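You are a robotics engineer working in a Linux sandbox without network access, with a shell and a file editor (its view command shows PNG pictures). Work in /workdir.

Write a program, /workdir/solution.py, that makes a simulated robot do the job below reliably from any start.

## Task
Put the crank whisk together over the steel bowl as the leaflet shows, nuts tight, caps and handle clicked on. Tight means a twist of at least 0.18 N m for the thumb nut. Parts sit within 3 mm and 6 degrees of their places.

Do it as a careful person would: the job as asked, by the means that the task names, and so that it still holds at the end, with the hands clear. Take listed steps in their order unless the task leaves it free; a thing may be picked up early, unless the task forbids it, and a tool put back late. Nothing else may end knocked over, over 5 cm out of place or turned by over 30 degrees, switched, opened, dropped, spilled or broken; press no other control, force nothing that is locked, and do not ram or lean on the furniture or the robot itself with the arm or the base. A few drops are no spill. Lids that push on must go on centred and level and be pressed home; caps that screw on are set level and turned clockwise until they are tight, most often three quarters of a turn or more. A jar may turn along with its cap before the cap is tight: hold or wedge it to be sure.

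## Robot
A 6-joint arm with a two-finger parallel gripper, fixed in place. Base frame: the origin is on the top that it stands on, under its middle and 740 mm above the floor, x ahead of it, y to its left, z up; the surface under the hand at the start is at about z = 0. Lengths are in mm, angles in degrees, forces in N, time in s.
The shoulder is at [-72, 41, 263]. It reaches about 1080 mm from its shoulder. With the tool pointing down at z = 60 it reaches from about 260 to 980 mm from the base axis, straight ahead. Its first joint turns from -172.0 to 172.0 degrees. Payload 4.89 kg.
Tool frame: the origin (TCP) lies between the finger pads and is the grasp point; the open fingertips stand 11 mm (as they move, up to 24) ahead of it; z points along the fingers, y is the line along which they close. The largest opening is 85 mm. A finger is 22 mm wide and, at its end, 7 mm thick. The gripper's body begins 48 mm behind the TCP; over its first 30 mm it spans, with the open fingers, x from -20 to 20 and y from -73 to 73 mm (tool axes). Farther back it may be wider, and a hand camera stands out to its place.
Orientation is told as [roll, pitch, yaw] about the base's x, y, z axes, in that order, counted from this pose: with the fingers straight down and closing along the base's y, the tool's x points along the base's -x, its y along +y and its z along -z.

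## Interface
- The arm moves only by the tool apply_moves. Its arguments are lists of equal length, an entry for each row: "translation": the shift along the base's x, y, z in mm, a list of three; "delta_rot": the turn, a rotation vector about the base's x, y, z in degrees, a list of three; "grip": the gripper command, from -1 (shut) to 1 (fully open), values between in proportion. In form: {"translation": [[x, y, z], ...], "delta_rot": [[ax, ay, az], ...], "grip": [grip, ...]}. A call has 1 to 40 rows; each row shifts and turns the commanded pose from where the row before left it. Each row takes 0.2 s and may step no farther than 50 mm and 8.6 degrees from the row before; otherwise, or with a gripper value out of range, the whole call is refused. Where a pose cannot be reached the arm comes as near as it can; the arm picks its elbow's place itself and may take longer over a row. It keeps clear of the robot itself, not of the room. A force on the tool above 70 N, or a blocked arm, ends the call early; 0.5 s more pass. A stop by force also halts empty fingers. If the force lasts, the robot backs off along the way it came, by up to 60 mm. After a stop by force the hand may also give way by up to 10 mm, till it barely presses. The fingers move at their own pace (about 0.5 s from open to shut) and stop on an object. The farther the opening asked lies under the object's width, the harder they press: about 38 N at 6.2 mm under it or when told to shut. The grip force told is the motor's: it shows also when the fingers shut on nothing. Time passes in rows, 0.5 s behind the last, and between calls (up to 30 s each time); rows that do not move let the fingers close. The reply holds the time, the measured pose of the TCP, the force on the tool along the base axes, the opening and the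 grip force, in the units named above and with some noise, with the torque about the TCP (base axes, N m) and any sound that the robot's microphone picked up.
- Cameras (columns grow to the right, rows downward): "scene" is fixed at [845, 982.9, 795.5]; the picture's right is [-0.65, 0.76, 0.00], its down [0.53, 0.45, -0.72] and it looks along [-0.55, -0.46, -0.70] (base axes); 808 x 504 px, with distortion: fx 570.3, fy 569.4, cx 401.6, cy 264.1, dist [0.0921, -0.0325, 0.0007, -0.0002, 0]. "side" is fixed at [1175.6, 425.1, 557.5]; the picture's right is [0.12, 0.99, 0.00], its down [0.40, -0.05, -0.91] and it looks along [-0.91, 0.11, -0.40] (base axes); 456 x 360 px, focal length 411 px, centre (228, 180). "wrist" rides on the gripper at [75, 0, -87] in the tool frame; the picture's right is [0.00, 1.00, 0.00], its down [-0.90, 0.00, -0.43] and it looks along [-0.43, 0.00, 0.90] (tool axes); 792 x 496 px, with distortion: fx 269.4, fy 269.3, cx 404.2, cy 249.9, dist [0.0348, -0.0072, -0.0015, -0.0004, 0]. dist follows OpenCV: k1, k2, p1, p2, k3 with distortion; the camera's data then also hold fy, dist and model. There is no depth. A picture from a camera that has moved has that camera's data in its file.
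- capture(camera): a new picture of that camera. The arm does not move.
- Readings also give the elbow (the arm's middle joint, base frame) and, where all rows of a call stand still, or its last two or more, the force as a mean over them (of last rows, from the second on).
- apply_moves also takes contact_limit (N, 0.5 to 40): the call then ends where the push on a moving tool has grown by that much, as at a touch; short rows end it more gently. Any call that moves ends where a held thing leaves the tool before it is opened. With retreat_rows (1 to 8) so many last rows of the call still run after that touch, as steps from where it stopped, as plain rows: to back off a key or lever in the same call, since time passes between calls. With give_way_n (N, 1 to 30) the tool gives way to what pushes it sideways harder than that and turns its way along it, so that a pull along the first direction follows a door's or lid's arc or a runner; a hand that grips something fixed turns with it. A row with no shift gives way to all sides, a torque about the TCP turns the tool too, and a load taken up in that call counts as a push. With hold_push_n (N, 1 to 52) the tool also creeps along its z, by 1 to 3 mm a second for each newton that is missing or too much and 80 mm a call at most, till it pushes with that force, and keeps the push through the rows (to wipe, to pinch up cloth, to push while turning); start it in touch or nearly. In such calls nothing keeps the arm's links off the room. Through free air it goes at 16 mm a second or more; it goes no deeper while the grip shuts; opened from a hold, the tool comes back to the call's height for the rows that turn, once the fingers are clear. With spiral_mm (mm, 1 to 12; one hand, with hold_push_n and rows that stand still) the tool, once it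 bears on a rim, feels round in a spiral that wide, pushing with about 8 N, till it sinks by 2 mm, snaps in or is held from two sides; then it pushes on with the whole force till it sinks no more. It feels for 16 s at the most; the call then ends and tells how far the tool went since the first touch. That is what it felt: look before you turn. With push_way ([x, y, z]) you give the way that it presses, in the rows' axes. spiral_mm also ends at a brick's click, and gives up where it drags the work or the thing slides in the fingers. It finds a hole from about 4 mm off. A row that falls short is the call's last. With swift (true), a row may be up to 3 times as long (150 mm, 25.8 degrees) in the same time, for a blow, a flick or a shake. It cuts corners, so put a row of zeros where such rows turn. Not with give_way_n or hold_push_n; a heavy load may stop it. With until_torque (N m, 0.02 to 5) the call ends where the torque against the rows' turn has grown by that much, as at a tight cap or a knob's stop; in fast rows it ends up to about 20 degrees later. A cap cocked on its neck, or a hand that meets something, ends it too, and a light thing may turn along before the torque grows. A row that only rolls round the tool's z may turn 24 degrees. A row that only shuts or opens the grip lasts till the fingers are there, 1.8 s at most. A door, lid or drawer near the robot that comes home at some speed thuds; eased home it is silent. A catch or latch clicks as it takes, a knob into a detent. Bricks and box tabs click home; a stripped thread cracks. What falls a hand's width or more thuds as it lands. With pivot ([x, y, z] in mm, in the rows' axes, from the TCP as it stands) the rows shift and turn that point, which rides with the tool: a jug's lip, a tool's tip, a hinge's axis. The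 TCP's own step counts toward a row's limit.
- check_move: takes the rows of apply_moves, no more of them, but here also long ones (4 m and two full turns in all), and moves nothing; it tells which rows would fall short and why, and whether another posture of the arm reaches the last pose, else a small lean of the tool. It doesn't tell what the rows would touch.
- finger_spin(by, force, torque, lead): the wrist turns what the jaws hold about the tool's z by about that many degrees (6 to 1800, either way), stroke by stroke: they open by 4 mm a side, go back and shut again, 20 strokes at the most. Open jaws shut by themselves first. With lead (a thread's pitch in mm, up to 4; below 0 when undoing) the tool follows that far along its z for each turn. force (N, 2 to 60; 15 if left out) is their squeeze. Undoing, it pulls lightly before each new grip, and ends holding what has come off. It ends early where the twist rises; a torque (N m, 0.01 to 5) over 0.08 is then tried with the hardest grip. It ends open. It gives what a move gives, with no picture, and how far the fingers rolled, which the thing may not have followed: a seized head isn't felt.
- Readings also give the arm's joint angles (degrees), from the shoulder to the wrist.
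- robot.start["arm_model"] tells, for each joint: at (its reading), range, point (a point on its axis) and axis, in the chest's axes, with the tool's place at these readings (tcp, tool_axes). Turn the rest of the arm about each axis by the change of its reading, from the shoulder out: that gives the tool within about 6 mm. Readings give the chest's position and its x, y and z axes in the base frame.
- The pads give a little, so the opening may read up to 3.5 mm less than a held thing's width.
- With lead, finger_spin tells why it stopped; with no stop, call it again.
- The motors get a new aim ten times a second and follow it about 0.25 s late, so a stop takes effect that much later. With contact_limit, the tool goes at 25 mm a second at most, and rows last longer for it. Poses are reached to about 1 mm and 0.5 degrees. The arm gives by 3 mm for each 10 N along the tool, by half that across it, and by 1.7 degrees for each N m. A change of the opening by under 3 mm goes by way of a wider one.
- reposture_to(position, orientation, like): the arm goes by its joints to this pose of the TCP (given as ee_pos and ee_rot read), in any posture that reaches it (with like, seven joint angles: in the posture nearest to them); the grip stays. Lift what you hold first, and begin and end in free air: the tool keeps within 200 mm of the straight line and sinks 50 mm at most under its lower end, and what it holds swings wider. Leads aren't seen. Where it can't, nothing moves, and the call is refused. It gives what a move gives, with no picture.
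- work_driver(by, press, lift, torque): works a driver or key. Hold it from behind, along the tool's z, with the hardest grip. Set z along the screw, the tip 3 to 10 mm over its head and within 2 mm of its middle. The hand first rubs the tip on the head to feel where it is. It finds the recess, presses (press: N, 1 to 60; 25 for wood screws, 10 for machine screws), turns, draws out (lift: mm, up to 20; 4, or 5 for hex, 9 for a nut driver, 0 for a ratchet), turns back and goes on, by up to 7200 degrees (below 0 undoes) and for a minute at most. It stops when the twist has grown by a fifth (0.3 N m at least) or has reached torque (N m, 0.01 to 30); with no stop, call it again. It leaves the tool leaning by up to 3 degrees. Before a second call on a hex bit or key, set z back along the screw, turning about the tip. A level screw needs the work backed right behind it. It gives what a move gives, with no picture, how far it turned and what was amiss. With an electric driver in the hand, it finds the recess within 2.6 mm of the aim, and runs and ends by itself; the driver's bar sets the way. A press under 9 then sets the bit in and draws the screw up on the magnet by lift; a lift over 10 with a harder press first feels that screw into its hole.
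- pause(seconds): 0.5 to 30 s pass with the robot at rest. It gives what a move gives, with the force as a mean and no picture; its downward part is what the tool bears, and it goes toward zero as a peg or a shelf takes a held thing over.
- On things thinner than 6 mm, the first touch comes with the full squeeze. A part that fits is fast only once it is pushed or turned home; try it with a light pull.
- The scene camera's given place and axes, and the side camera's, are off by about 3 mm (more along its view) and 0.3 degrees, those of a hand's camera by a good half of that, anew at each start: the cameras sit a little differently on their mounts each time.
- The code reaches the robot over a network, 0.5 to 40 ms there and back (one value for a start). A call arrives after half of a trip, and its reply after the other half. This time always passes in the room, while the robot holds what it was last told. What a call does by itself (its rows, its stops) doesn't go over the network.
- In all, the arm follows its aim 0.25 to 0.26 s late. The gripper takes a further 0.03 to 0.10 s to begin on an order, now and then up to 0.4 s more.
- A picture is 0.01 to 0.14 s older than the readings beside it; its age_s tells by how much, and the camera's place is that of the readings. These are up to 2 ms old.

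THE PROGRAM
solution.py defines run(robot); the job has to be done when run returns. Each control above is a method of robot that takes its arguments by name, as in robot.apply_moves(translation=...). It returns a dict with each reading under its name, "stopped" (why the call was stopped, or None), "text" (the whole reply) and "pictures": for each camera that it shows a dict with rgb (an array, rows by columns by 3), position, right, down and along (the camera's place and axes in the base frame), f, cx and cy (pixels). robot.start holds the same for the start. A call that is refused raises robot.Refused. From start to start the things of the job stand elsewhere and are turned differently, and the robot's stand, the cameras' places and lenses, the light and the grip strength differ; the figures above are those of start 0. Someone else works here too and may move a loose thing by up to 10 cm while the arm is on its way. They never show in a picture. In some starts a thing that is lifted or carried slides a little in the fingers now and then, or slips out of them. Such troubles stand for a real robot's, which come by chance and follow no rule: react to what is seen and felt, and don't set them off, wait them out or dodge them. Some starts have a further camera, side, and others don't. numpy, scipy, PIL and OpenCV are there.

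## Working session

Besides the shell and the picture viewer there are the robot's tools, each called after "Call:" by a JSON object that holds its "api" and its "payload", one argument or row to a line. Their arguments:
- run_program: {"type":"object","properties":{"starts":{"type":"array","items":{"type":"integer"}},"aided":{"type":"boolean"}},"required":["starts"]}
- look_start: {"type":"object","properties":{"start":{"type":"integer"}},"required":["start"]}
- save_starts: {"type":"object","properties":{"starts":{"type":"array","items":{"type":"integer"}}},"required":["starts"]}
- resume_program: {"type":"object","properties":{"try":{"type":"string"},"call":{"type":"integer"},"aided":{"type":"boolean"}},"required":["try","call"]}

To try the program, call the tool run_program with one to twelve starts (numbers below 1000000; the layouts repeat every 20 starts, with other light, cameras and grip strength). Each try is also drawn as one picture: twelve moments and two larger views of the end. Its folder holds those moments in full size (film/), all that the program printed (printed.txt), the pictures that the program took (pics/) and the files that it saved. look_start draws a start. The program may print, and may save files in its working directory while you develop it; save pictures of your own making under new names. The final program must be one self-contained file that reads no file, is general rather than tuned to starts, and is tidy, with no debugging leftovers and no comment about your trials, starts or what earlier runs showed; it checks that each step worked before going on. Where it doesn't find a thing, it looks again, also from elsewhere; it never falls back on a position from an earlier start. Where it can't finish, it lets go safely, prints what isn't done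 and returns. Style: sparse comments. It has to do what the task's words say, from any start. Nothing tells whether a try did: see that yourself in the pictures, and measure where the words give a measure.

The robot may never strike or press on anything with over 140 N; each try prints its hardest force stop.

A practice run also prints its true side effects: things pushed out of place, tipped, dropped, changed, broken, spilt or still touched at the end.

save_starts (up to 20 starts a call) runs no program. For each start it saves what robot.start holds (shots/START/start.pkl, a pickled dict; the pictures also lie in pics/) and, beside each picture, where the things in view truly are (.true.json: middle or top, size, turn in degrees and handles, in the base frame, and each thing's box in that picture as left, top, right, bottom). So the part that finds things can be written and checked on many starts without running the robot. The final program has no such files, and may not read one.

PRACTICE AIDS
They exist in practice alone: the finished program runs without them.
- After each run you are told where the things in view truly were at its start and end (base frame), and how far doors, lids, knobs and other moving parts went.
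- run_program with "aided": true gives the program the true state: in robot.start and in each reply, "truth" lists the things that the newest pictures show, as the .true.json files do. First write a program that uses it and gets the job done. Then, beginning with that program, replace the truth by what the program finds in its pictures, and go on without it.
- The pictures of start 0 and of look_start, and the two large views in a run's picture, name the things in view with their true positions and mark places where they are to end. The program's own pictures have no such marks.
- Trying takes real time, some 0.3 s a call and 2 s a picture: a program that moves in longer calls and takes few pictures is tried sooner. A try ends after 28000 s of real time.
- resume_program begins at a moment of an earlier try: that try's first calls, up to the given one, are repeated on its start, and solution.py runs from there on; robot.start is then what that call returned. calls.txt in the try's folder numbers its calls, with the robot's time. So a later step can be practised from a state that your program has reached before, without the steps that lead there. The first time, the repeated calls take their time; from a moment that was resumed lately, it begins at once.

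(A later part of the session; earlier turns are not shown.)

```bash
cd /workdir; cat src/g_scene.py
```

```text
# ---------------------------------------------------------------- knowing the table

LARGE = ("stand", "rack", "bowl", "bridge", "leaflet")
VIVID = ("funnel", "crank", "blue cap", "gear")
STOCK = [*LARGE, "funnel", "ring", "crank", "blue cap", "handle", *2 * ["gear", "whisk", "spacer", "nut", "cap"]]


class Scene:
    """Where the things are, and the looking that keeps this true."""

    def __init__(self, robot, arm):
        self.robot, self.arm = robot, arm
        self.lens = View(robot.start["pictures"]["wrist"], arm.tool, 85.0)
        self.mount = self.lens.mount = arm.tool.inverse() @ self.lens.fixed
        self.things, self.walls, self.unknown, self.reserved = [], [], [], []
        self.tint, self.table, self.half = None, None, None
        self.misses, self.fallen = [], set()  # parts that were not where they were taken to be; kinds that may have tumbled

    @property
    def held(self):
        return self.arm.held

    def all(self, kind):
        return [thing for thing in self.things if thing.kind == kind]

    def solids(self, *without):
        return self.walls + self.unknown + [solid for thing in self.things if thing not in (self.held, *without) for solid in thing.solids]

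    def cover(self, *without):
        return [MOUNT_PLATE, *[solid for thing in self.things if thing not in without for solid in thing.cover]]

    def picture(self):
        reply = self.robot.capture(camera="wrist")
        view = View(reply["pictures"]["wrist"], self.arm.tool, self.arm.width, self.mount)
        keep(view, self, reply)  #D
        return view if self.tint is None else label_colours(view, self.tint)

    def tolls(self, lattice):
        """What passing each node costs: an empty hand keeps high, a load low and over bare table."""
        if self.held is None:
            return np.broadcast_to(np.maximum(165 - lattice.levels, 0) / 50, lattice.nodes.shape)
        offsets = np.array([tool.R @ self.held.seat.p for tool in lattice.spine])
        ground = flat(lattice.places[:, :, 0] + offsets[:, None]).reshape(-1, 3) + 8 * Z
        deep = [MOUNT_PLATE, *(rod(100, 0, 99).moved(bowl.pose) for bowl in self.all("bowl") if bowl is not self.held)]
        risky = (Obstacles(deep).distances(ground).min(0) < 25) | (np.abs(self.table.into(ground)[:, :2]) > self.half - 70).any(1)
        crowded = Obstacles(self.solids()).distances(ground).min(0) < 25
        return (8 * risky + 1.5 * crowded).reshape(len(offsets), -1, 1) + np.abs(lattice.levels - 40) / 60

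    def travel(self, goal, opening=None):
        """Takes the hand to a pose, slowly where it is tight; tells whether there was a way."""
        arm, solids = self.arm, self.solids()
        if posture(goal) is None:
            return False
        if opening is not None and (opening < arm.opening or Clearance(solids, opening).of_hand(arm.aim) > 4):
            arm.opening = opening
        lattice = Lattice(Clearance(solids, arm.opening) if self.held is None else
                          Clearance(solids, arm.width, self.held.seat.out(skin_of(self.held.kind))), arm.aim, goal)
        way = lattice.way(self.tolls(lattice))
        if way is None or way[1].min() < 8: log("   way", way and way[1].min())  #D
        if way is None or not arm.reaches(way[0]):
            return False
        try:
            arm.follow(way[0], np.clip(1.8 * way[1], 7, 36 if self.held is None else 26))
        finally:
            if "on something outside" in (arm.reply["stopped"] or ""):
                self.walls = [Solid(wall.pose, wall.half + 25, False) for wall in self.walls]
        if opening not in (None, arm.opening):
            arm.grip(opening)
        return True

    def view_from(self, tool):
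        """A list with the picture from this pose, empty if the hand does not get there."""
        try:
            return [self.picture()] if self.travel(tool, 85) else []
        except Trouble as trouble:  #D
            log("TROUBLE looking", str(trouble))  #D
            return []  #D
        except Trouble:
            return []

    def vantage(self, point, yaw, lean, distance):
        tool = tool_pose(ZERO, yaw, lean)
        camera = tool @ self.mount
        return tool.shifted(point - camera.p - distance * (turn(10 * camera.R[:, 0]) @ camera.axis))

    def inspect(self, points, centres, distance, most, own=None, leans=(0, 25)):
        """Pictures that between them show the points from near by and from different sides."""
        options = [self.vantage(centre, yaw, lean, distance) for centre in centres for yaw in range(0, 360, 45) for lean in leans]
        options = [tool for tool in options if posture(tool) is not None]
        cover, sights, worth = self.cover(own), [], []
        for tool in options:
            self.lens.tool = tool
            offset = points - self.lens.camera.p
            sights.append(unit(offset))
            worth.append(self.lens.shows(points, cover, 25) * np.minimum(distance / norm(offset), 1) ** 2)
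        sights, worth, views = np.array(sights), np.array(worth), []
        clearance = Clearance(self.solids(), 85)
        while len(views) < most and worth.any():
            now = posture(self.arm.aim)
            trips = [0 if now is None else np.abs(posture(tool) - now).max() for tool in options]
            best = np.argmax(worth.sum(1) / (1 + np.array(trips) / 600))
            seen = self.view_from(options[best]) if clearance.strain([options[best]]) < 1.2 else []
            if seen:
                views += seen
                worth *= 1 - worth[best] * (0.4 + 0.6 * np.exp(((sights * sights[best]).sum(-1) - 1) / 0.1))
            worth[best] = 0
        return views

    def overview(self):
        """High pictures round the place that the scene camera looks at."""
        camera = View(self.robot.start["pictures"]["scene"]).camera
        middle = camera.p - camera.axis * camera.p[2] / camera.axis[2]
        offset = flat(middle - SHOULDER)
        over = flat(SHOULDER) + unit(offset) * np.clip(norm(offset), 480, 620) + 420 * Z
        if not self.things:
            self.arm.follow([self.arm.aim.shifted(max(420 - self.arm.aim.p[2], 0) * Z)], 36)
        views = [view for yaw in (-135, -45, 45, 135) for view in self.view_from(tool_pose(over, bearing(offset) + yaw, 5))]
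        if not views:
            raise Trouble("no way to a place to look from")
        self.tint = table_tint(views, middle) if self.tint is None else self.tint
        views = [label_colours(view, self.tint) for view in views]
        for name in {"scene", "side"} & set(self.robot.start["pictures"]):
            view = View(self.robot.capture(camera=name)["pictures"][name])
            views.append(label_colours(view, table_tint([view], middle)))
        if self.table is None:
            self.table, self.half = Search(views, Pose(middle), (950, 950)).table()
        return views

    def raise_walls(self):
        """The room's walls stand at the table's edges behind the leaflet, where a sill juts out, and behind the bowl."""
        for thing in self.all("leaflet") + self.all("bowl"):
            place = self.table.into(thing.pose.p)[:2]
            axis = np.argmin(self.half - np.abs(place)) if not self.walls else 1 - axis
            spans = [(-1500, 1500), (-1500, 1500), (-100, 1500)]
            spans[axis] = sorted(np.sign(place[axis]) * (self.half[axis] + np.array([-30 * (thing.kind == "leaflet"), 300])))
            self.walls.append(box(*spans).moved(self.table))

    def survey(self):
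        views = self.overview()
        self.identify(Search(views, self.table, self.half), LARGE)
        if self.missing(LARGE):
            views += self.inspect_all(views, [])
            self.identify(Search(views, self.table, self.half, self.things), LARGE)
        if self.missing(("stand", "bowl", "bridge")):
            raise Trouble(f"not found: {', '.join(self.missing(LARGE))}")
        self.raise_walls()
        views += self.inspect_all(views, self.things)
        for attempt in range(3):
            bridge = self.loose("bridge")[0]
            close = self.inspect(bridge.pose.out(frame_of(60, 29, 12)), [bridge.pose.out(12 * Z)], 205, 4)
            if self.refine(bridge, close[-1:], 10) > 0.25:
                break
            self.seek(bridge)
        close = [view for view in close if (likeness(bridge, [view], self.cover(bridge)) or 0) > 0.7]
        self.refine(bridge, close)
        calibrate(self.mount, [view for view in views[::2] + close if view.tool], [bridge, *self.all("stand")])
        log("mount", self.mount.p)  #D
        for thing in self.things:
            if thing is not bridge:
                self.refine(thing, views + close, 12)
        self.identify(Search(views + close, self.table, self.half, self.things))
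        for whisk in self.all("whisk"):
            self.refine(whisk, self.look_at(whisk), 6)

    def inspect_all(self, views, known):
        """Closer pictures of every place that the given views do not show to be bare."""
        points = Search(views, self.table, self.half, known).doubtful()
        points = points[Obstacles([MOUNT_PLATE, *self.solids()]).distances(points).min(0) > 8]
        self.unknown = [box((-1500, 1500), (-1500, 1500), (0, 150))]
        try:
            return self.inspect(points, np.unique(np.round(points / [130, 130, 10]), axis=0) * [130, 130, 10], 350, 8)
        finally:
            self.unknown = []

    def missing(self, kinds=STOCK):
        return [kind for kind in dict.fromkeys(kinds) if len(self.all(kind)) < STOCK.count(kind)]

    def refine(self, thing, views, search=0.0, doubt=10.0):
        """Fits a thing that rests on the table to the nearest views; returns the share of its outline that is matched."""
        middle = thing.pose.out(LOOKS[thing.kind].inner)
        cover = self.cover(thing)
        views = [view for view in views if view.shows(middle, cover).mean() > 0.3]
        blur = [norm(view.camera.p - thing.pose.p) / view.focal[0] * (1 if view.tool else 3) for view in views]
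        views = [views[i] for i in np.argsort(blur)[:5] if blur[i] < min(blur) + 1.2]
        if not views or not len(thing.shape.edges):
            return 0.0
        turns = 60 < thing.pose.tilt < 150 or thing.kind in ("stand", "rack", "bridge", "crank")
        if thing.kind == "whisk" and len(views) > 2:
            pose, matched = self.fit_whisk(thing, views, cover, search)
        else:
            pose, matched = fit(thing.shape, thing.pose, views, SLIDE_TURN if turns else SLIDE, cover, search, doubt=doubt)
        if thing.kind == "crank" and pose.tilt < 10:
            fits = [fit(LEVER, pose @ upright(ZERO, yaw), views, TURN, cover, 10, True) for yaw in (0, -18, 18)]
            pose = max(fits, key=lambda item: item[1])[0]
            pose, matched = fit(thing.shape, pose, views, SLIDE_TURN, cover, doubt=2)
        if matched > 0.25:
            thing.pose = pose
        return matched

    @staticmethod
    def fit_whisk(thing, views, cover, search):
        """A whisk may lean on something or hang; most often it lies flat, which is told more exactly."""
        pose, matched = fit(thing.shape, thing.pose, views, np.r_[SHIFT, swings(*thing.pose.R.T[:2])], cover, search)
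        if pose.tilt > 70 and pose.p[2] < 36:
            tilt = LYING if pose.tilt < 105 else NOSED
            lying = Pose(flat(pose.p) + whisk_height(tilt) * Z, resting("whisk", tilt, bearing(pose.axis)).R)
            lying, share = fit(thing.shape, lying, views, SLIDE_TURN, cover, 3)
            log("   whisk", pose.tilt, pose.p[2], matched, share)  #D
            if share > matched - 0.08:
                return lying, share
        return pose, matched

    def look_at(self, thing, distance=200):
        """Close pictures of a thing; from farther off and more aslant where the hand has no room."""
        points, views = thing.pose.out(thing.shape.edges[::4, 0]), []
        for scale, leans in ((1, (0, 25)), (1.4, (0, 25, 45)), (2, (-15, 10, 35, 55))):
            if len(views) < 2:
                views += self.inspect(points, [points.mean(0)], scale * distance, 3 - len(views), thing, leans)
        return views

    def measure(self, thing, ways, poses=None, shape=None, search=4.0, least=0.3):
        """Fits a thing, from the likeliest of some poses, to close pictures from several sides; tells whether they show it."""
        views, cover, poses = self.look_at(thing), self.cover(thing), poses or [thing.pose]
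        if views and thing.kind == "stand":
            rests = [upright(ZERO, thing.pose.yaw + yaw) for yaw in range(-24, 25, 2)]
            found = Search(views, Pose(flat(thing.pose.p)), (230, 230)).candidates("stand", rests, 1)
            poses += [seen.pose @ upright(ZERO, yaw) for seen in found for yaw in (-1.5, -0.75, 0, 0.75, 1.5)]
        fits = [fit(shape or thing.shape, pose, views, ways, cover, search, True) for pose in poses if views]
        pose, matched = max(fits, key=lambda item: item[1], default=(None, 0.0))
        log("  measure", thing.kind, views and pose.p - thing.pose.p, views and turn_vector(pose.R @ thing.pose.R.T), matched, len(views))  #D
        if matched > least:
            thing.pose = pose
        return matched > least

    def examine(self, thing):
        """Finds out how a part lies that may have tumbled; tells whether it is there."""
        def best_of(poses, search):
            fits = [fit(thing.shape, pose, views, SLIDE_TURN, cover, search, thing.kind in HOLLOW) for pose in poses]
            return max(fits, key=lambda item: item[1] + (0.15 * bore_shown(thing.kind, item[0], views, cover) if thing.kind in BORED else 0))

        views, cover = self.look_at(thing, 240 if thing.kind in HOLLOW else 170), self.cover(thing)
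        if not views:
            return False
        place = flat(thing.skin.mean(0)) + self.level_under(thing) * Z
        rests = leanings(thing) if thing.kind in HOLLOW else tumbles(thing.kind)
        pose, matched = best_of([rest.shifted(place) for rest in rests], 14 if thing.kind in (*HOLLOW, "handle") else 8)
        log("  examine", thing.kind, pose.p, pose.tilt, matched)  #D
        if thing.kind in BORED and 45 < pose.tilt < 135 and matched > 0.25:
            middle = Pose(pose.out(skin_of(thing.kind)).mean(0))
            views += [view for yaw in (0, 180) for view in self.view_from(self.vantage(middle.p, bearing(pose.axis) + yaw, 25, 170))]
            pose, matched = best_of([middle @ spin @ middle.inverse() @ pose for spin in spins(180)], 5)
            log("   ends", bearing(pose.axis), matched, bore_shown(thing.kind, pose, views, cover), len(views))  #D
        if len(views) > 1 and (matched < 0.6 or thing.kind in HOLLOW):
            askew, share = fit(thing.shape, pose, views, np.r_[SHIFT, swings(X, Y, Z)], cover, 4, thing.kind in HOLLOW)
            log("   askew", askew.tilt, askew.p - pose.p, share)  #D
            pose, matched = (askew, share) if share > matched + 0.1 else (pose, matched)
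        least = 0.18 if thing.kind in VIVID else 0.55 if thing.kind in ("cap", "spacer") else 0.33
        found = matched > least and apart(Thing(thing.kind, pose), Obstacles(cover))
        if found:
            thing.pose, thing.fell = pose, True
        return found

    def level_under(self, thing):
        """The height of the nearest level surface under a part's middle; the bridge may also span the bowl."""
        middle = thing.skin.mean(0)
        props = [solid for other in self.things if other.kind in ("stand", "rack", "bridge") and other is not thing
                 for solid in other.solids if not solid.round]
        props += [bowl.solids[-1] for bowl in self.all("bowl") if thing.kind == "bridge"]
        tops = [solid.pose.p[2] + solid.half[2] for solid in props if Obstacles([solid]).gap(flat(middle)[None] + solid.pose.p[2] * Z) < 2]
        return max((top for top in tops if top < middle[2]), default=0.0)

    def candidates(self, search, kind, tumbled):
        if not tumbled:
            return search.candidates(kind, LOOKS[kind].rests, 10 if kind == "whisk" else 4)
        found = [(thing, level) for level in (0, 18, 112, 145) for thing in search.candidates(
            kind, [rest.shifted(level * Z) for rest in tumbles(kind)], 10 if kind == "whisk" else 3)]
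        return sorted((thing for thing, level in found if abs(self.level_under(thing) - level) < 12), key=lambda thing: -thing.score)

    def best_match(self, search, kind, tumbled):
        """The likeliest thing of a kind, fitted to the pictures, and how sure it is."""
        best, surest = None, 0.0
        for thing in self.candidates(search, kind, tumbled):
            matched = 0.6 if kind == "leaflet" else self.refine(thing, search.views, 12 if kind in LARGE else 6)
            sure = thing.score + (2 * matched - 0.5 if kind == "whisk" else max(matched, 0.5 * (kind in LARGE)))
            sure -= 0.25 * np.clip(sum(miss.kind == kind and norm(miss.pose.p - thing.pose.p) < 12 for miss in self.misses) - 1, 0, 2)
            log("  candidate", kind, thing.pose.p, thing.pose.tilt, thing.score, matched)  #D
            if not apart(thing, Obstacles(self.cover())):
                continue
            if sure > surest:
                best, surest = thing, sure
            if sure > 1.1:
                break
        return best, surest

    def identify(self, search, kinds=STOCK, thorough=False):
        """Adds the missing things that the search shows, the plainest first."""
        for bar, anyhow in ((1.1, False), (0.75, False), (0.7, True))[:2 + thorough]:
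            for kind in self.missing(kinds):
                for attempt in range(3):
                    tumbled = anyhow or kind in self.fallen
                    thing, sure = self.best_match(search, kind, tumbled) if self.missing([kind]) else (None, 0)
                    if sure < bar:
                        break
                    self.things.append(thing)
                    search.explain(thing)
                    if tumbled and kind in (*TILTS, *HOLLOW) and not self.examine(thing) and kind in TILTS:
                        self.things.remove(thing)
        self.fallen &= set(self.missing())

    def forget_moved(self, views, middle, span):
        """Drops the loose parts near a place that the views no longer show there."""
        near = [thing for thing in self.things if thing.host is None and thing.kind not in ("leaflet", "stand", "rack")
                and norm(flat(thing.pose.p - middle)) < span]
        shares = [likeness(thing, views, self.cover(thing)) for thing in near]
        gone = [thing for thing, share in zip(near, shares) if share is not None and share < 0.35]
        log("  gone", [(thing.kind, share) for thing, share in zip(near, shares) if share is not None and share < 0.7])  #D
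        for thing in gone:
            self.forget(thing)

    def forget(self, thing):
        self.things.remove(thing)
        if thing.fell or any(miss.kind == thing.kind for miss in self.misses):
            self.fallen.add(thing.kind)

    def seek(self, thing):
        """Looks round its last place for a part that is not there any more."""
        known = list(self.things)
        self.forget(thing)
        self.misses.append(thing)
        middle, span = flat(thing.pose.p) + 10 * Z, 150 + norm(LOOKS[thing.kind].inner[:, :2]).max()
        views = self.inspect(middle + sheet_of((-span, span), (-span, span), 0, 40), middle + 70 * circle(4), 330, 3)
        if views:
            self.forget_moved(views, middle, span)
            gone = [other.kind for other in known if other not in self.things]
            self.identify(Search(views, Pose(flat(middle)), (span + 50, span + 50), self.things), gone, True)

    def loose(self, kind):
        """The parts of this kind that are not built in yet; looks all over the table if none is known."""
        for attempt in range(3):
            found = [thing for thing in self.all(kind) if thing.host is None]
            if found:
                return found
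            if attempt < 2:
                views = self.overview()
                self.forget_moved(views, self.table.p, np.inf)
                views += self.inspect_all(views, self.things)
                search = Search(views, self.table, self.half, self.things)
                self.identify(search)
                self.identify(search, [kind], True)
        raise Missing(f"the {kind} is not to be found")
```

```bash
cd /workdir; cat src/h_plans.py
```

```text
# ---------------------------------------------------------------- choosing grasps

HOVER, POISE, MAKESHIFT = 65.0, 24.0, 12.0
# A grip gives the tool in the part's axes; one that costs MAKESHIFT or more is only good for moving the part aside.
Grip = collections.namedtuple("Grip", "tool width opening cost")
Plan = collections.namedtuple("Plan", "thing grip spin back lift cost")
LEANS = (0, 8, -8, 15, -15, 22, -22, 30, -30, 45, -45)


def grips_at(tool, width, cost):
    """A wide grip, and one for tight places."""
    return [Grip(tool, width, width + 18, cost), Grip(tool, width, width + 10, cost + 2)]


def pinch(width, floor, lean, yaw=0.0, centre=ZERO, cost=0.0):
    """Grips with the pads' lowest corner at the height floor of the part."""
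    tool, sine = tool_pose(ZERO, yaw, lean), np.sin(np.radians(lean))
    tips = centre + (floor + 11 * abs(sine)) * Z + 12 * sine * heading(yaw)
    return grips_at(tool.shifted(tips - tip_ahead(width) * tool.axis), width, cost + abs(lean) / 12 + (lean > 0) * lean / 60)


def rolled(grip, roll):
    """The same grip from a hand that leans sideways."""
    tips = Pose(grip.tool.out(tip_ahead(grip.width) * Z))
    tool = tips @ Pose(ZERO, turn(roll * heading(bearing(grip.tool.R[:, 1]) + 90))) @ tips.inverse() @ grip.tool
    lowest = tool.out(hand_skin(round(grip.opening))[0])[:, 2].min()
    return grip._replace(tool=tool.shifted(max(1.5 - lowest, 0) * Z), cost=grip.cost + MAKESHIFT + abs(roll) / 4)


def small_grips(width, floor, top_width, top_floor):
    plain = [grip for lean in LEANS for grip in pinch(width, floor, lean)]
    high = [grip for lean in LEANS for grip in pinch(top_width, top_floor, lean, cost=MAKESHIFT)]
    return plain + high + [rolled(grip, roll) for grip in plain + high if grip.opening < grip.width + 11 for roll in (-20, -10, 10, 20)]


def whisk_grips():
    def across(z, lean, width, beyond, cost):
        tool = tool_pose(z * Z, 0, lean)
        return grips_at(tool.shifted((beyond - tip_ahead(width)) * tool.axis), width, MAKESHIFT + cost + abs(abs(lean) - 90) / 20)

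    slants = (0, 15, -15, 30, -30, 45, -45, 60, -60, 75, -75, 90, 110, 130)
    return ([grip for lean in slants for grip in pinch(9, 5.5 + max(lean - 90, 0) * 0.45, lean, cost=-abs(lean) / 20)]
            + [grip for lean in slants[:9] for grip in pinch(7, 17, lean, cost=6)]
            + [grip for lean in (45, 60, 75, 90, 105, 120, 135) for side in (-1, 1) for grip in across(-31, side * lean, 7, 9, 0)]
            + [grip for lean in range(-120, 121, 15) for grip in across(1, lean, 50, 8, 3)]
            + [grip for lean in (45, 60, 75, 90, 105, 120, 135) for side in (-1, 1) for grip in across(-79, side * lean, 33, 8, 8)])


def rim_grip(lean, side):
    tool = Pose([98.5, 0, 103], turn(12 * Y) @ tool_pose(ZERO, 90 * side, lean).R)
    return Grip(tool, 2, 38, abs(lean) / 8)


def all_grips(kind):
    if kind == "ring":
        return [grip for lean in LEANS for yaw in (90, -90) for grip in pinch(12, 6, lean, yaw, 50 * X)]
    if kind == "bowl":
        return [rim_grip(lean, side) for lean in LEANS[:9] for side in (-1, 1)]
    if kind == "bridge":
        holes = [tool_pose(27 * Z, yaw) for yaw in (90, -90)]
        return ([Grip(tool, 41.5, 62, 0) for tool in holes]
                + [grip for lean in LEANS[:9] for yaw in range(0, 360, 45)
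                   for grip in pinch(8, 30, lean, yaw, cost=5 if yaw % 180 == 90 else MAKESHIFT)])
    if kind == "crank":
        return ([grip for lean in LEANS for yaw in (0, 180) for grip in pinch(21.5, 16, lean, yaw)]
                + [grip for lean in LEANS for yaw in (45, 135, 225, 315) for grip in pinch(55, 2.5, lean, yaw, cost=MAKESHIFT)]
                + [grip for lean in LEANS for yaw in range(0, 360, 30) for grip in pinch(6, 48, lean, yaw, CRANK_ARM * X, 2 * MAKESHIFT)])
    if kind == "funnel":
        return [grip for lean in LEANS for grip in pinch(58, 48, lean)]
    if kind == "whisk":
        return whisk_grips()
    return small_grips(*{"spacer": (22, 19, 22, 29), "nut": (28, 4.5, 28, 9), "gear": (27, 2.5, 18, 11), "cap": (16, 2.5, 16, 6),
                         "handle": (22.5, 14, 23, 23), "blue cap": (21, 2.5, 21, 7)}[kind])


GIRTHS = {"spacer": [(22, 24)], "nut": [(28, 14)], "gear": [(27, 5), (18, 14)], "cap": [(16, 11)], "handle": [(23, 22)], "blue cap": [(21, 12)],
          "funnel": [(58, 57), (21, 12)], "crank": [(55, 5), (21.5, 23)]}
LENGTHS = {"spacer": 40, "nut": 16, "gear": 18, "cap": 14, "handle": 38, "blue cap": 17, "funnel": 63, "crank": 48}


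def symmetries(kind):
    return [Pose()] if kind in ("bridge", "crank") else spins(10)


def workable(kind, grips):
    """The grips in which the hand keeps off the part itself, the best first."""
    own = Obstacles(SHAPES[kind].solids)

    def clear(grip):
        fingers, hand = (grip.tool.out(points) for points in hand_skin(round(grip.opening)))
        return kind in HOLLOW or min(own.gap(fingers), own.gap(hand)) > 0.3

    return sorted(filter(clear, grips), key=lambda grip: grip.cost)


@functools.lru_cache(maxsize=None)
def upright_grips(kind):
    return workable(kind, all_grips(kind))


def tipped(thing):
    return thing.kind in TILTS and thing.pose.tilt > 30


def grips_of(thing):
    """A part that has tipped over is taken aslant, so that it can be turned up again."""
    if not tipped(thing):
        return upright_grips(thing.kind)
    level, length, grips = thing.skin[:, 2].min(), LENGTHS[thing.kind], []
    holds = [(width, z, 0, 2 * rank + MAKESHIFT * (thing.kind != "funnel")) for rank, (width, z) in enumerate(GIRTHS[thing.kind])]
    if thing.pose.tilt < 140:
        holds.append((length, length / 2, 90, 1.5 * MAKESHIFT))
    for width, z, across, cost in holds:
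        centre = thing.pose.out(z * Z)
        for yaw, lean in itertools.product((across, across + 180), (0, 15, -15, 30, -30, 38, -38, 45, -45, 55, -55, -70)):
            grips += pinch(width, max(level + 1.5, centre[2] - 9), lean, bearing(thing.pose.axis) + yaw, flat(centre), cost)
    return workable(thing.kind, [grip._replace(tool=thing.pose.inverse() @ grip.tool) for grip in grips])


def easiest_way_in(clearance, tool, thing=None):
    """The strain of the best straight way for the open hand to a pose at a thing, and where that way begins."""
    if clearance.strain([tool]) == np.inf:
        return np.inf, HOVER * Z
    y = tool.R[:, 1]
    ways = [-tool.axis, unit(Z - y[2] * y)]
    if thing is not None and thing.kind not in HOLLOW:
        own = Obstacles(thing.solids)
        ways += [way for way in (turn(angle * y) @ ways[1] for angle in (25, -25, 50, -50, 75, -75))]
        ways = ways[:1] + [way for way in ways[1:] if all(own.gap(tool.shifted(step * way).out(points)) > 0.3 for step in (6, 15, 30)
                                                          for points in (clearance.fingers, clearance.hand))]
    best = np.inf, HOVER * ways[0]
    for cost, way in [(0.3 * rank, HOVER * way) for rank, way in enumerate(ways)] + [(2, 0.6 * HOVER * ways[0])]:
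        if best[0] > cost + 1:
            strain = cost + clearance.strain([tool.shifted(share * way) for share in (1, 0.6, 0.3, 0.1, 0)])
            best = min(best, (strain, way), key=lambda item: item[0])
    return best


class Lifts:
    """Ways to take a thing out from among its neighbours without catching them, each a list of shifts."""
    ASIDE = [[reach * heading(angle) + up * Z, reach * heading(angle) + 70 * Z]
             for reach, up in ((14, 12), (25, 4), (45, 4), (80, 4)) for angle in range(0, 360, 30)]

    def __init__(self, thing, others):
        self.points = thing.skin
        hangs = thing.pose.p[2] > 80 and thing.pose.tilt < 9
        rise = (125 if hangs else 70) if thing.kind == "whisk" else 70 if hangs else 40
        self.ways = [[rise * Z]] + ([] if hangs else self.ASIDE)
        others = [other for other in others if not hangs and not (thing.kind in HOLLOW and other.kind in ("ring", "stand"))]
        self.around = Obstacles([solid for other in others for solid in other.solids if Obstacles([solid]).gap(self.points) > -9])
        self.least, self.verdicts = min(self.around.gap(self.points), 1.5) - 1.2, {}

    def __iter__(self):
        for index, shifts in enumerate(self.ways):
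            if index not in self.verdicts:
                steps = np.vstack([np.linspace(a, b, int(norm(b - a) / 4) + 2)[1:] for a, b in zip([ZERO, *shifts], shifts)])
                self.verdicts[index] = all(self.around.gap(self.points + step) > self.least for step in steps)
            if self.verdicts[index]:
                yield shifts


def passing(tool, shifts):
    return [tool.shifted(a + share * (b - a)) for a, b in zip([ZERO, *shifts], shifts) for share in (0.25, 0.5, 0.75, 1)]


def ranked(clearance, poses, grasp, slant=0.0):
    """The poses of a part at which the hand has room for this grasp, each with its strain, the easiest first."""
    found = []
    for pose in poses:
        tool = pose @ grasp
        strain = clearance.strain([tool]) if tool.axis[2] < -0.05 else np.inf
        if strain < np.inf:
            found.append((strain + abs(posture(tool)[5]) / 300 + slant * abs(tool.R[2, 1]), pose))
    return sorted(found, key=lambda item: item[0])


def placings(scene, thing, grasp, opening, seats, entry, turning, most):
    """The poses of the part at which it can be set down and let go, each with its strain, the easiest first."""
    clearance, found = Clearance(scene.solids(thing), opening), []
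    for strain, pose in ranked(clearance, [seat @ spin for seat in seats for spin in symmetries(thing.kind)], grasp, 3):
        tool = pose @ grasp
        strain += clearance.strain([tool.shifted(rise * Z) for rise in (entry + POISE + 5, entry / 2 + 10, 8)])
        if strain < np.inf and turning:
            strain += clearance.strain([pose @ upright(ZERO, angle) @ grasp for angle in np.linspace(-turning, turning, 7)])
        if strain < np.inf:
            strain += easiest_way_in(clearance, tool)[0]
        if strain < np.inf:
            found.append((strain / 2, pose))
        if len(found) == most:
            break
    return sorted(found, key=lambda item: item[0])


def choose(scene, thing, grips, seats, entry=0.0, turning=0.0, barred=(), without=()):
    """The best way to take a thing with one of the grips so that it can be set on one of the seats, or None."""
    others = [other for other in scene.things if other not in (thing, *without)]
    solids, cover, ways_up, best = scene.solids(thing, *without), scene.cover(thing, *without), Lifts(thing, others), None
    for grip in grips:
        if not any(ways_up) or best and grip.cost + 1.5 >= best.cost:
            break
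        opened, shut, takes = Clearance(solids, grip.opening), Clearance(solids, grip.width), []
        for strain, pose in ranked(opened, [thing.pose @ spin for spin in symmetries(thing.kind)], grip.tool, 3 * (thing.kind != "bowl")):
            tool = pose @ grip.tool
            if any(alike(tool, other) for other in barred):
                continue
            way_in, back = easiest_way_in(opened, tool, thing)
            lift = way_in < np.inf and next((shifts for shifts in ways_up if shut.strain(passing(tool, shifts)) < np.inf), None)
            if lift:
                blind = hidden_by(cover, thing.pose.out(LOOKS[thing.kind].inner), (tool.shifted(back) @ scene.mount).p).mean()
                takes.append((grip.cost + 0.7 * (strain + way_in) + 3 * blind + len(lift) - 1, thing.pose.inverse() @ pose, back, lift))
            if len(takes) == 4:
                break
        if takes:
            cost, spin, back, lift = min(takes, key=lambda take: take[0])
            if not best or cost < best.cost:
                places = placings(scene, thing, grip.tool, grip.width + 10, seats, entry, turning, 2)
                if places:
                    best = cheapest([best, Plan(thing, grip, spin, back, lift, cost + 0.5 * places[0][0])])
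    return best


def cheapest(plans):
    return min(filter(None, plans), key=lambda plan: plan.cost, default=None)


def alike(a, b):
    return norm(a.p - b.p) < 25 and norm(turn_vector(a.R @ b.R.T)) < 20


def righted(kind, tilt):
    """The tilt at which to set a part down: one that has tipped over is turned up by a quarter turn."""
    return LYING if kind == "whisk" else tilt - 90 if tilt > 110 else 0


def free_spots(scene, thing, tilt, roll):
    """Poses on bare table, in easy reach, for setting a part down."""
    solids, lying = scene.solids(thing), 10 < tilt < 170
    taken, clearance = Obstacles([MOUNT_PLATE, *solids, *scene.reserved]), Clearance(solids, 45)
    points = scene.table.out(sheet_of(*[(90 - half, half - 90) for half in scene.half], 15, 35))
    radius, trip = norm(flat(points - SHOULDER)), norm(flat(points - thing.pose.p))
    worth = np.minimum(taken.distances(points).min(0), 130) - 0.5 * np.maximum(np.abs(radius - 580) - 130, 0) - 0.03 * trip - 999 * (trip < 50)
    yaws = (90, 150, 30) if lying else range(0, 360, 45) if thing.kind in ("crank", "bridge") else [0]
    spots = []
    for _ in range(8):
        best = flat(points[worth.argmax()])
        worth[norm(flat(points) - best) < 90] = -np.inf
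        spots += [resting(thing.kind, tilt, bearing(SHOULDER - best) + yaw, roll).shifted(best + 10 * thing.fell * Z) for yaw in yaws]
    gaps = {spot: taken.gap(spot.out(skin_of(thing.kind))) for spot in spots}

    def tightness(spot):
        return max(30 - gaps[spot], 0) / 10 + (max(strain_to_right(clearance, spot), 0.8) if lying else 0)

    return sorted((spot for spot in spots if gaps[spot] > 8), key=tightness)[:2 * len(yaws)]


def strain_to_right(clearance, pose):
    """How tight it is for the hand to take a lying part aslant from the side of its top."""
    tools = [tool_pose(flat(pose.p) + 30 * Z, bearing(pose.axis) + yaw, lean) for yaw, lean in ((0, -45), (180, 45))]
    return min(clearance.strain([tool.shifted(-HOVER * tool.axis), tool]) for tool in tools)


def hold_on(scene, thing, last):
    """A grip, in the room's axes, on a part that is built in: the last one if the hand still has room for it."""
    clearance = Clearance(scene.solids(thing), last.opening)

    def strain(grip):
        return clearance.strain([grip.tool.shifted(-50 * grip.tool.axis), grip.tool])

    others = [grip._replace(tool=thing.pose @ spin @ grip.tool) for grip in upright_grips(thing.kind)[:6] for spin in symmetries(thing.kind)]
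    return last if strain(last) < 3 else min(last, *others, key=strain)


def nut_room(scene, stand_pose):
    """How much room the arm has for turning the nuts of a stand at this pose."""
    clearance = Clearance(scene.walls, 42)
    return min(max(min(clearance.gap(tool_pose(stand_pose.out([side * POST, 0, z]), yaw + swing)) for z in (173, 218) for swing in (-90, 0, 90))
                   for yaw in range(0, 360, 45)) for side in (-1, 1))


def way_to_drag(scene, stand):
    """If the stand's nuts cannot be turned: a grip on a stud, a pose to pull it to, and the parts in the way."""
    def merit(pose):
        room = nut_room(scene, pose)
        return min(room, 20) - 25 * (room < 2)

    if nut_room(scene, stand.pose) > 4:
        return None
    least, best = merit(stand.pose), None
    fixed, clearance = Obstacles([MOUNT_PLATE, *scene.walls]), Clearance(scene.solids(stand), 26)
    for side, angle, reach in itertools.product((-1, 1), range(-90, 91, 30), (25, 42, 60, 75, 90, 105)):
        lead, trail = stand.pose.out(side * np.array([POST * X + reach * heading(angle), -POST * X]))
        goal = upright(lead - POST * unit(lead - trail), bearing(side * (lead - trail)))
        swept = np.vstack([pose.out(skin_of("stand")) for pose in line(stand.pose, goal)])
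        if abs(wrap(goal.yaw - stand.pose.yaw)) > 22 or fixed.gap(swept) < 4:
            continue
        met = [thing for thing in scene.things if thing is not stand and Obstacles(thing.solids).gap(swept) < 4]
        gain = merit(goal) - reach / 15 - abs(angle) / 45 - sum(5 if thing.kind in JOINTS else np.inf for thing in met)
        for lean, yaw in itertools.product((0, 15, -15, 30, -30), (90, -90, 70, -70, 110, -110)) if gain > least else ():
            grip = pinch(8, 118, lean, angle + yaw, side * POST * X, abs(abs(yaw) - 90) / 8)[0]
            ends = [pose @ grip.tool for pose in (stand.pose, goal)]
            worth = gain - grip.cost - clearance.strain([ends[0].shifted(-50 * ends[0].axis), *ends, ends[1].shifted(-50 * ends[1].axis)])
            if worth > least:
                least, best = worth, (grip._replace(tool=ends[0]), goal, met)
    return best
```

```bash
cd /workdir; sed -n 1,250p src/i_job.py
```

```text
# ---------------------------------------------------------------- the job

# How far over its seat a part first meets its host, the push that seats it, and the way it must still be screwed down.
Joint = collections.namedtuple("Joint", "entry force thread clicks", defaults=(0.0, False))
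JOINTS = {"ring": Joint(5, 6), "bowl": Joint(12, 6), "spacer": Joint(65, 8), "bridge": Joint(25, 8), "nut": Joint(13, 6, thread=8),
          "whisk": Joint(99, 6), "gear": Joint(28, 6), "cap": Joint(10, 6, clicks=True), "funnel": Joint(28, 6), "crank": Joint(57, 8),
          "handle": Joint(18, 6, clicks=True), "blue cap": Joint(12, 6, clicks=True)}
ORDER = ["ring", "bowl", "spacer", "spacer", "bridge", "nut", "nut", "whisk", "whisk", "gear", "gear", "cap", "cap", "funnel", "crank",
         "handle", "blue cap"]
TURNING = {"nut": 90.0, "gear": 35.0}
CENTRED = {"ring": 1.8, "bowl": 1.5}
NUT_TORQUE, NUT_PITCH = 0.28, 1.25
AWKWARD = 10.0


class Job:
    def __init__(self, robot):
        self.robot, self.arm = robot, Arm(robot)
        self.scene = Scene(robot, self.arm)
        self.mishaps = (Trouble, robot.Refused, ValueError, IndexError)  # the last two: a fit to poor pictures may break down
        self.grip, self.lay, self.safe, self.done = None, None, None, 0
        self.barred, self.located, self.askew, self.holds = [], set(), set(), {}

    def assemble(self):
        self.scene.survey()
        stand = self.make_room()
        self.located.add(stand)
        recess, top = Pose(18 * Z), upright(133 * Z, 0 if stand.pose.into(SHOULDER)[1] < 0 else 180)
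        self.clear_site([*Thing("bowl", stand.pose @ recess).solids, *Thing("bridge", stand.pose @ top).solids])
        self.install("ring", stand, recess)
        bowl = self.install("bowl", stand, recess)
        for side in (-1, 1):
            self.install("spacer", stand, Pose([side * POST, 0, 93]))
        bridge = self.install("bridge", stand, top)
        for side in (-1, 1):
            self.install("nut", stand, Pose([side * POST, 0, 145]))
        whisks = [self.install("whisk", bridge, Pose([side * SPINDLE, 0, 12])) for side in (-1, 1)]
        for whisk in whisks:
            self.install("gear", whisk, Pose(4 * Z))
        for whisk in whisks:
            self.install("cap", whisk, Pose(22 * Z))
        self.install("funnel", bridge, Pose([0, TAB, -16]))
        crank = self.install("crank", bridge, Pose(16 * Z))
        handle = self.install("handle", crank, Pose([CRANK_ARM, 0, 45]))
        self.install("blue cap", bridge, Pose(61 * Z))
        self.adjust(crank, handle, self.crank_correction, 2.5)
        self.locate(stand)
        self.adjust(bowl, bowl, self.centring, 2.2)

    def install(self, kind, host, seat):
        self.barred = []
        for attempt in range(12):
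            log("==", kind, attempt, self.arm.reply["time_s"], time.process_time())  #D
            if self.done >= UNTIL: raise Missing("the test ends here")  #D
            try:
                self.recover()
                self.find_lost(host.pose @ seat)
                if host not in self.located:
                    self.locate(host)
                self.goal = host.pose @ seat  #D
                thing = self.fetch(kind, host.pose @ seat)
                self.build_in(thing, host, seat)
                if kind in CENTRED:
                    self.adjust(thing, thing, self.centring, CENTRED[kind])
                self.done += 1
                return thing
            except self.mishaps as mishap:
                log("TROUBLE", str(mishap), "" if isinstance(mishap, Trouble) else traceback.format_exc())  #D
                reason = mishap
        raise Trouble(f"the {kind} could not be built in: {reason}")

    def recover(self):
        """Backs out of whatever went wrong, and sets down a held part."""
        if self.arm.lost is not None and self.arm.opening < 8:
            self.arm.grip(8)
        if self.safe is not None:
            safe, self.safe = self.safe, None
            self.arm.follow([safe], 8)
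        if self.arm.held is not None:
            self.set_down()

    def find_lost(self, goal=None):
        thing, self.arm.lost = self.arm.lost, None
        if thing is not None and not (goal and self.fell_into_place(thing, goal)):
            thing.fell = True
            self.scene.seek(thing)

    def fell_into_place(self, thing, goal):
        """Whether a part that was let go over its seat is now on it or part of the way down."""
        if norm(flat(thing.pose.p - goal.p)) > 15:
            return False
        poses = [Pose(goal.p + height * Z, thing.pose.R) for height in np.arange(0, JOINTS[thing.kind].entry, 7)]
        thing.pose = poses[0]
        return self.scene.measure(thing, slides(Z), poses) and self.in_sight(thing, self.scene.picture())

    def leave(self):
        """Ends with an empty hand, clear of everything."""
        for attempt in range(3):
            try:
                self.recover()
                any(self.scene.travel(self.arm.aim.shifted(rise * Z)) for rise in (90, 45))
                return
            except self.mishaps:
                continue

    # ------------------------------------------------------------ taking and setting down

    def plan_to_build(self, thing, goal):
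        grips = [grip for grip in grips_of(thing) if grip.cost < MAKESHIFT and (thing.kind != "nut" or grip.tool.axis[2] < -0.999)]
        return choose(self.scene, thing, grips, [goal], JOINTS[thing.kind].entry, TURNING.get(thing.kind, 0), self.barred)

    def plan_to_move(self, things, without=()):
        """A way to put one of the things on a free spot: turned up if it has tipped over, or else as it lies."""
        def plan(thing, tilt):
            spots = free_spots(self.scene, thing, tilt, thing.pose.roll)
            return choose(self.scene, thing, grips_of(thing), spots, 0, 0, self.barred, without)

        return cheapest(plan(thing, righted(thing.kind, thing.pose.tilt)) or tipped(thing) and plan(thing, thing.pose.tilt)
                        for thing in things)

    def plan_to_clear(self, things, moved):
        """A way to move the nearest loose part that makes it harder to get at one of these things."""
        def distance(other):
            return min(norm(flat(other.pose.p - thing.pose.p)) for thing in things)

        near = [other for other in self.scene.things
                if other.host is None and other.kind in JOINTS and other not in moved and 0 < distance(other) < 190]
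        free = self.plan_to_move(things, near)
        if free is None:
            return None
        tool = free.thing.pose @ free.spin @ free.grip.tool
        way = passing(tool, [free.back]) + passing(tool, free.lift) + [tool]
        hand = np.vstack([pose.out(points) for pose in way for points in (*hand_skin(round(free.grip.opening)),
                                                                          free.grip.tool.into(skin_of(free.thing.kind)))])
        gaps = {other: Obstacles(other.solids).gap(hand) for other in near}
        plans = (self.plan_to_move([other]) for other in sorted(near, key=gaps.get)[:2] if gaps[other] < 12)
        return next(filter(None, plans), None)

    def next_move(self, things, goal, moved):
        """A plan to build one of the things in, or else to move it or a neighbour; tells which of the two it is."""
        direct = cheapest(self.plan_to_build(thing, goal) for thing in things)
        if direct and direct.cost < AWKWARD:
            return direct, True
        things = [thing for thing in things if tipped(thing) or thing not in moved]
        aside = self.plan_to_move(things)
        if things and not (aside and aside.cost - aside.grip.cost < AWKWARD):
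            aside = cheapest([aside, self.plan_to_clear(things, moved)])
        return (direct, True) if direct and not (aside and aside.cost + 2 < direct.cost) else (aside, False)

    def fetch(self, kind, goal):
        """Takes a loose part in a way that suits its seat; first makes room or moves it if there is no good way."""
        moved = []
        for attempt in range(6):
            plan, direct = self.next_move(self.scene.loose(kind), goal, moved)
            if plan is None:
                break
            self.pick(plan)
            if direct:
                return plan.thing
            self.set_down()
            moved.append(plan.thing)
        self.barred = []
        self.scene.seek(self.scene.loose(kind)[0])
        raise Trouble("no way to take it")

    def in_sight(self, thing, view):
        share = likeness(thing, [view], self.scene.cover(thing))
        log("   share", share or -1.0)  #D
        return share is None or share > 0.5

    def confirm(self, thing):
        """Makes sure that a loose part is where it is taken to be."""
        scene = self.scene
        view, before = scene.picture(), thing.pose
        matched = scene.refine(thing, [view], 5, doubt=4)
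        log("  confirm", thing.pose.p, thing.pose.p - before.p, matched)  #D
        share = likeness(thing, [view], scene.cover(thing))
        if share is not None and matched < (0.45 if share < 0.5 else 0.12 if thing.kind in VIVID and share > 0.8 else 0.25):
            scene.seek(thing)
            raise Trouble("it is not where it was")

    def pick(self, plan):
        arm, thing, self.grip = self.arm, plan.thing, plan.grip
        log("  plan", thing.kind, thing.pose.tilt, angle_between(plan.grip.tool.axis, -Z), plan.grip.width, plan.grip.opening, plan.cost, plan.lift)  #D
        tool = thing.pose @ plan.spin @ plan.grip.tool
        if not (self.scene.travel(tool.shifted(plan.back), plan.grip.opening) and arm.reaches([tool])):
            self.barred.append(tool)
            raise Trouble("no way there")
        self.confirm(thing)
        thing.pose = thing.pose @ plan.spin
        tool, self.lay = thing.pose @ plan.grip.tool, thing.pose
        self.safe = tool.shifted(plan.back)
        arm.settle(self.safe, 1.5)
        if not arm.feel(tool.shifted(0.03 * plan.back), 12):
            self.barred.append(tool)
            raise Trouble("the hand met something")
        arm.settle(tool, 0.7)
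        arm.grip(0)
        if not self.take_hold(thing, tool):
            arm.lost = thing
            arm.grip(plan.grip.opening)
            raise Trouble("the grasp missed")
        self.safe = tool.shifted(plan.lift[-1])
        if not all(arm.feel(tool.shifted(shift), 15) for shift in plan.lift):
            self.barred.append(tool)
            arm.feel(tool, 8)
            self.release(None)
            raise Trouble("it is caught")
        self.safe = None
        if DROPS and DROPS[0][0] == thing.kind: test_drop(self)  #D

    def take_hold(self, thing, tool):
        """Notes how the part sits in the shut fingers, if they have it as planned."""
        arm, grip = self.arm, self.grip
        log("  width", arm.width, grip.width)  #D
        if abs(arm.width - grip.width + 0.5) > (4 if grip.cost < MAKESHIFT else 9) or arm.width < 0.6:
            return False
        pose = arm.tool @ grip.tool.inverse().shifted(arm.tool.into(tool.p) * (X + Z))
        views, cover, lever = [self.scene.picture()], self.scene.cover(thing), pose.p - arm.tool.p
        if thing.kind == "bowl":
            seen, matched = fit(thing.shape, pose, views, np.r_[swings(Z, lever=lever), slides(Z), swings(X, Y, lever=lever)], cover, 5, True, 6)
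            log("   hangs", seen.tilt, pose.tilt, matched)  #D
            if matched < 0.35 or angle_between(seen.axis, pose.axis) > 4:
                self.barred.append(tool)
                return False
        seen, matched = fit(thing.shape, pose, views, slides(unit(cross(Z, arm.tool.R[:, 1]))), cover, 6, True, 1.0)
        log("   held", (seen.p - pose.p) @ arm.tool.R, matched)  #D
        thing.pose = seen if matched > 0.45 else pose
        if norm(thing.pose.p - pose.p) > 4 and grip.cost < MAKESHIFT:
            return False
        thing.hand_over(arm)
        arm.held = thing
        return True

    def regard(self):
        """Measures whether the held part has slid down between the fingers."""
        thing = self.arm.held
        pose, matched = fit(thing.shape, thing.pose, [self.scene.picture()], slides(Z), self.scene.cover(thing), 9, True)
        log("  in hand", pose.p[2] - thing.pose.p[2], matched)  #D
        if matched > 0.45 and norm(pose.p - thing.pose.p) > 1.2:
            thing.pose = pose

    def carry(self, seats, entry, turning=0.0):
        """Takes the held part over the handiest of the seats; returns its pose there, or None if there is no way."""
        thing = self.arm.held
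        for strain, pose in placings(self.scene, thing, self.grip.tool, self.grip.width + 10, seats, entry, turning, 8):
            tool = pose @ thing.seat.inverse()
            if self.scene.travel(tool.shifted((entry + POISE) * Z)) and self.arm.reaches(line(self.arm.aim, tool.shifted(2 * Z))):
```

```bash
cd /workdir; sed -n 251,481p src/i_job.py
```

```text
                self.safe = self.arm.aim
                self.regard()
                return pose
        return None

    def release(self, host):
        arm = self.arm
        thing = arm.let_go(host)
        roomy = Clearance(self.scene.solids(thing), self.grip.opening).of_hand(arm.tool) > 1
        arm.grip(self.grip.opening if roomy else self.grip.width + 10)
        self.withdraw(thing)

    def withdraw(self, thing):
        arm = self.arm
        self.safe = arm.aim.shifted(easiest_way_in(Clearance(self.scene.solids(thing), arm.opening), arm.aim, thing)[1])
        arm.follow([self.safe], 12)
        self.safe = None

    def set_down(self):
        """Puts the held part on bare table: as it should stand if the grasp allows that, else as it is held."""
        arm, scene, thing = self.arm, self.scene, self.arm.held
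        tilt, roll = self.lay.tilt, self.lay.roll
        rest = self.carry(free_spots(scene, thing, righted(thing.kind, tilt), roll), 0) or self.carry(free_spots(scene, thing, tilt, roll), 0)
        if rest is None:
            raise Trouble("no way to a free spot")
        arm.feel(rest.shifted(6 * Z) @ thing.seat.inverse(), 8)
        arm.press(4, 10)
        arm.ease()
        self.release(None)
        thing.pose = Pose(flat(thing.pose.p) + resting(thing.kind, rest.tilt, 0, roll).p[2] * Z, rest.R)
        if not (thing.fell and thing.kind in TILTS and scene.examine(thing)):
            self.confirm(thing)

    # ------------------------------------------------------------ building in

    def locate(self, host):
        """Measures a part that others are to go on; tells whether it was seen."""
        self.located.add(host)
        if host.kind == "crank":
            return self.scene.measure(host, TURN, [host.pose @ spin for spin in spins(15)], LEVER, 10)
        return self.scene.measure(host, SLIDE if host.kind == "whisk" else SLIDE_TURN, search=8)

    def build_in(self, thing, host, seat):
        arm, joint = self.arm, JOINTS[thing.kind]
        goal = self.carry([host.pose @ seat], joint.entry, TURNING.get(thing.kind, 0))
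        if goal is None:
            raise Trouble("no way to its place")
        seat = host.pose.inverse() @ goal
        for attempt in range(2):
            start = (goal @ thing.seat.inverse()).shifted((joint.entry + 7) * Z)
            if arm.feel(start, 8):
                arm.settle(start)
            if self.lower(thing, goal, joint, 3 + 2 * attempt):
                break
            arm.follow([arm.aim.shifted((self.safe.p[2] - arm.aim.p[2]) * Z), self.safe], 6)
            self.regard()
        else:
            self.located.discard(host)
            thing.fell = True
            self.set_down()
            raise Trouble("it does not go in")
        arm.ease()
        self.holds[thing] = self.grip._replace(tool=host.pose.inverse() @ arm.tool)
        if joint.thread:
            self.tighten(thing, goal)
        else:
            self.release(None)
        thing.host, thing.seat = host, seat
        if not self.in_sight(thing, self.scene.picture()) and not self.scene.measure(thing, SLIDE):
            thing.hand_over(None)
            arm.lost = thing
            raise Trouble("it did not stay in its place")

    def lower(self, thing, goal, joint, spiral):
        """Lets the held part down to its seat by feel; tells whether it is home."""
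        arm, close = self.arm, 7 if thing.kind == "ring" else min((joint.entry - joint.thread) / 2, 4.5)
        arm.heard = ""

        def left():
            return thing.pose.p[2] - goal.p[2] - joint.thread

        def clicked():
            return joint.clicks and arm.heard.rfind("snap") > arm.heard.rfind("pop")

        for stage in range(4):
            before = np.inf
            while -6 < left() < before - 2 and not clicked():
                before = left()
                arm.press(joint.force, int(np.clip(before, 0, 75) / 3) + 4)
                log("   at", thing.pose.p - goal.p, np.array(arm.reply["force"]))  #D
            before = left()
            if before < close or before > joint.entry + 10 or clicked():
                break
            if thing.kind == "gear" and 11 < before < 21:
                axis, start = Pose(thing.pose.p), arm.aim
                angles = [*np.arange(2, 33, 2.0), *np.arange(24, -33, -2.0)][:40]
                arm.send([axis @ upright(ZERO, angle) @ axis.inverse() @ start for angle in angles],
                         hold_push_n=joint.force, push_way=[0, 0, -1])
            else:
                arm.press(joint.force, spiral_mm=spiral)
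            log("   felt", thing.pose.p - goal.p, np.array(arm.reply["force"]))  #D
            if left() > before - 1.5:
                wedged = "held from two sides" in (arm.reply["stopped"] or "")
                self.regard()
                close += 3 * (wedged and joint.entry - joint.thread > 10)
                break
        if not clicked() and (norm(flat(thing.pose.p - goal.p)) > 4.5 or not -7 < left() < close):
            return False
        for force in (10, 14, 19) if joint.clicks else ():
            if not clicked():
                arm.press(force, 6)
                log("   push", force, thing.pose.p - goal.p, np.array(arm.reply["force"]))  #D
        return clicked() or not joint.clicks

    def tighten(self, thing, goal):
        arm, top = self.arm, self.arm.tool.p[2]
        arm.let_go(None)
        arm.heard = ""
        for attempt in range(5):
            if "rose to the torque" not in arm.heard:
                arm.take(self.robot.finger_spin(by=1800, force=15, torque=NUT_TORQUE, lead=NUT_PITCH))
                log("   spun", top - arm.tool.p[2], arm.width)  #D
        thing.pose = thing.pose.shifted((arm.tool.p[2] - top) * Z)
        tight = "rose to the torque" in arm.heard and thing.pose.p[2] - goal.p[2] < 4.5
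        arm.grip(max(arm.width, 42))
        self.withdraw(thing)
        if not tight:
            raise Trouble("it does not run down tight")

    # ------------------------------------------------------------ moving things a little

    def nudge(self, thing, grip, goal, force, rise=0.0):
        """Takes hold of a part where the grip's tool is and slides it to the goal; returns the pose at which the hand let go."""
        arm, tool = self.arm, grip.tool
        try:
            if self.scene.travel(tool.shifted(-50 * tool.axis), grip.opening):
                self.safe = arm.aim
                if arm.feel(tool, 10):
                    arm.settle(tool)
                    arm.grip(0)
                    grasp = thing.pose.inverse() @ arm.tool
                    way = [(pose @ grasp).shifted(rise * Z) for pose in (thing.pose, *line(thing.pose, goal))]
                    arm.follow([*way, goal @ grasp], 2, contact_limit=force)
                    arm.settle(goal @ grasp, 0.4)
                    thing.pose, tool = goal, arm.tool
        finally:
            if self.safe is not None:
                self.safe = arm.aim.shifted(-50 * arm.aim.axis)
                arm.grip(grip.opening)
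                self.recover()
        return tool

    def make_room(self):
        """Pulls the stand forward where it is too near the robot for the nuts to be turned; returns it."""
        scene = self.scene
        for attempt in range(10):
            stand = scene.loose("stand")[0]
            grip, goal, met = way_to_drag(scene, stand) or (None, None, [])
            if grip is None:
                break
            log("  drag", grip.tool.p, grip.tool.axis, goal.p - stand.pose.p, goal.yaw - stand.pose.yaw, len(met))  #D
            if met:
                scene.reserved = Thing("stand", goal).solids
                self.put_aside(self.plan_to_move(met))
                continue
            with contextlib.suppress(*self.mishaps):
                self.nudge(stand, grip, goal, 40, 8)
            if not self.locate(stand):
                scene.seek(stand)
        return scene.loose("stand")[0]

    def put_aside(self, plan):
        with contextlib.suppress(*self.mishaps):
            if plan is not None:
                self.pick(plan)
        with contextlib.suppress(*self.mishaps):
            self.recover()
        self.find_lost()

    def clear_site(self, site):
        """Moves away the parts that these solids, once they are built up, would make hard to reach."""
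        scene = self.scene
        scene.reserved = site
        for thing in [thing for thing in scene.things if thing.kind in JOINTS and thing.kind not in HOLLOW]:
            if self.arm.held is None and thing in scene.things and Obstacles(site).gap(thing.skin, far=200) < 130:
                scene.unknown = site
                later = self.plan_to_move([thing])
                scene.unknown = []
                now = self.plan_to_move([thing]) if later is None or later.cost > AWKWARD else None
                log("  site", thing.kind, now and now.cost, later and later.cost)  #D
                if now and (later is None or later.cost > now.cost + 5):
                    self.put_aside(now)

    def centring(self, thing, within):
        poses = [upright(flat(thing.pose.p) + z * Z) for z in ((18, 22) if thing.kind == "ring" else (18,))]
        if not self.scene.measure(thing, SLIDE, poses, search=8, least=0.42) and self.scene.examine(thing) and thing.pose.tilt > 3.5:
            thing.hand_over(None)
            raise Trouble(f"the {thing.kind} sits askew")
        return thing.host.pose @ Pose(thing.seat.p * Z, thing.seat.R) if norm(flat(thing.seat.p)) > within else None

    def crank_correction(self, crank, within):
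        self.locate(crank)
        return crank.host.pose @ Pose(crank.seat.p) if abs(crank.seat.yaw) > within else None

    def adjust(self, thing, handle, correction, within):
        """Takes hold again and moves a built-in part to the pose that correction asks for, if any."""
        self.askew.discard(thing.kind)
        for attempt in range(5):
            goal, last = correction(thing, within), self.holds[handle]
            log("  adjust", thing.kind, thing.seat.p, thing.seat.yaw)  #D
            if goal is None:
                return
            grip = hold_on(self.scene, handle, last._replace(tool=handle.host.pose @ last.tool))
            with contextlib.suppress(*self.mishaps):
                tool = self.nudge(thing, grip, goal, 10, float(thing is handle))
                self.holds[handle] = grip._replace(tool=handle.host.pose.inverse() @ tool)
        self.askew.add(thing.kind)


def run(robot):
    job = Job(robot)
    try:
        job.assemble()
    except (Missing, *job.mishaps) as trouble:
        log("STOPPED", traceback.format_exc())  #D
        print(f"Stopped, as {trouble}. Not built in: {', '.join(ORDER[job.done:]) or 'nothing'}.")
    finally:  #D
        dump(job.scene)  #D
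    job.leave()
    if job.askew:
        print(f"Not quite in its place: {', '.join(sorted(job.askew))}.")
```

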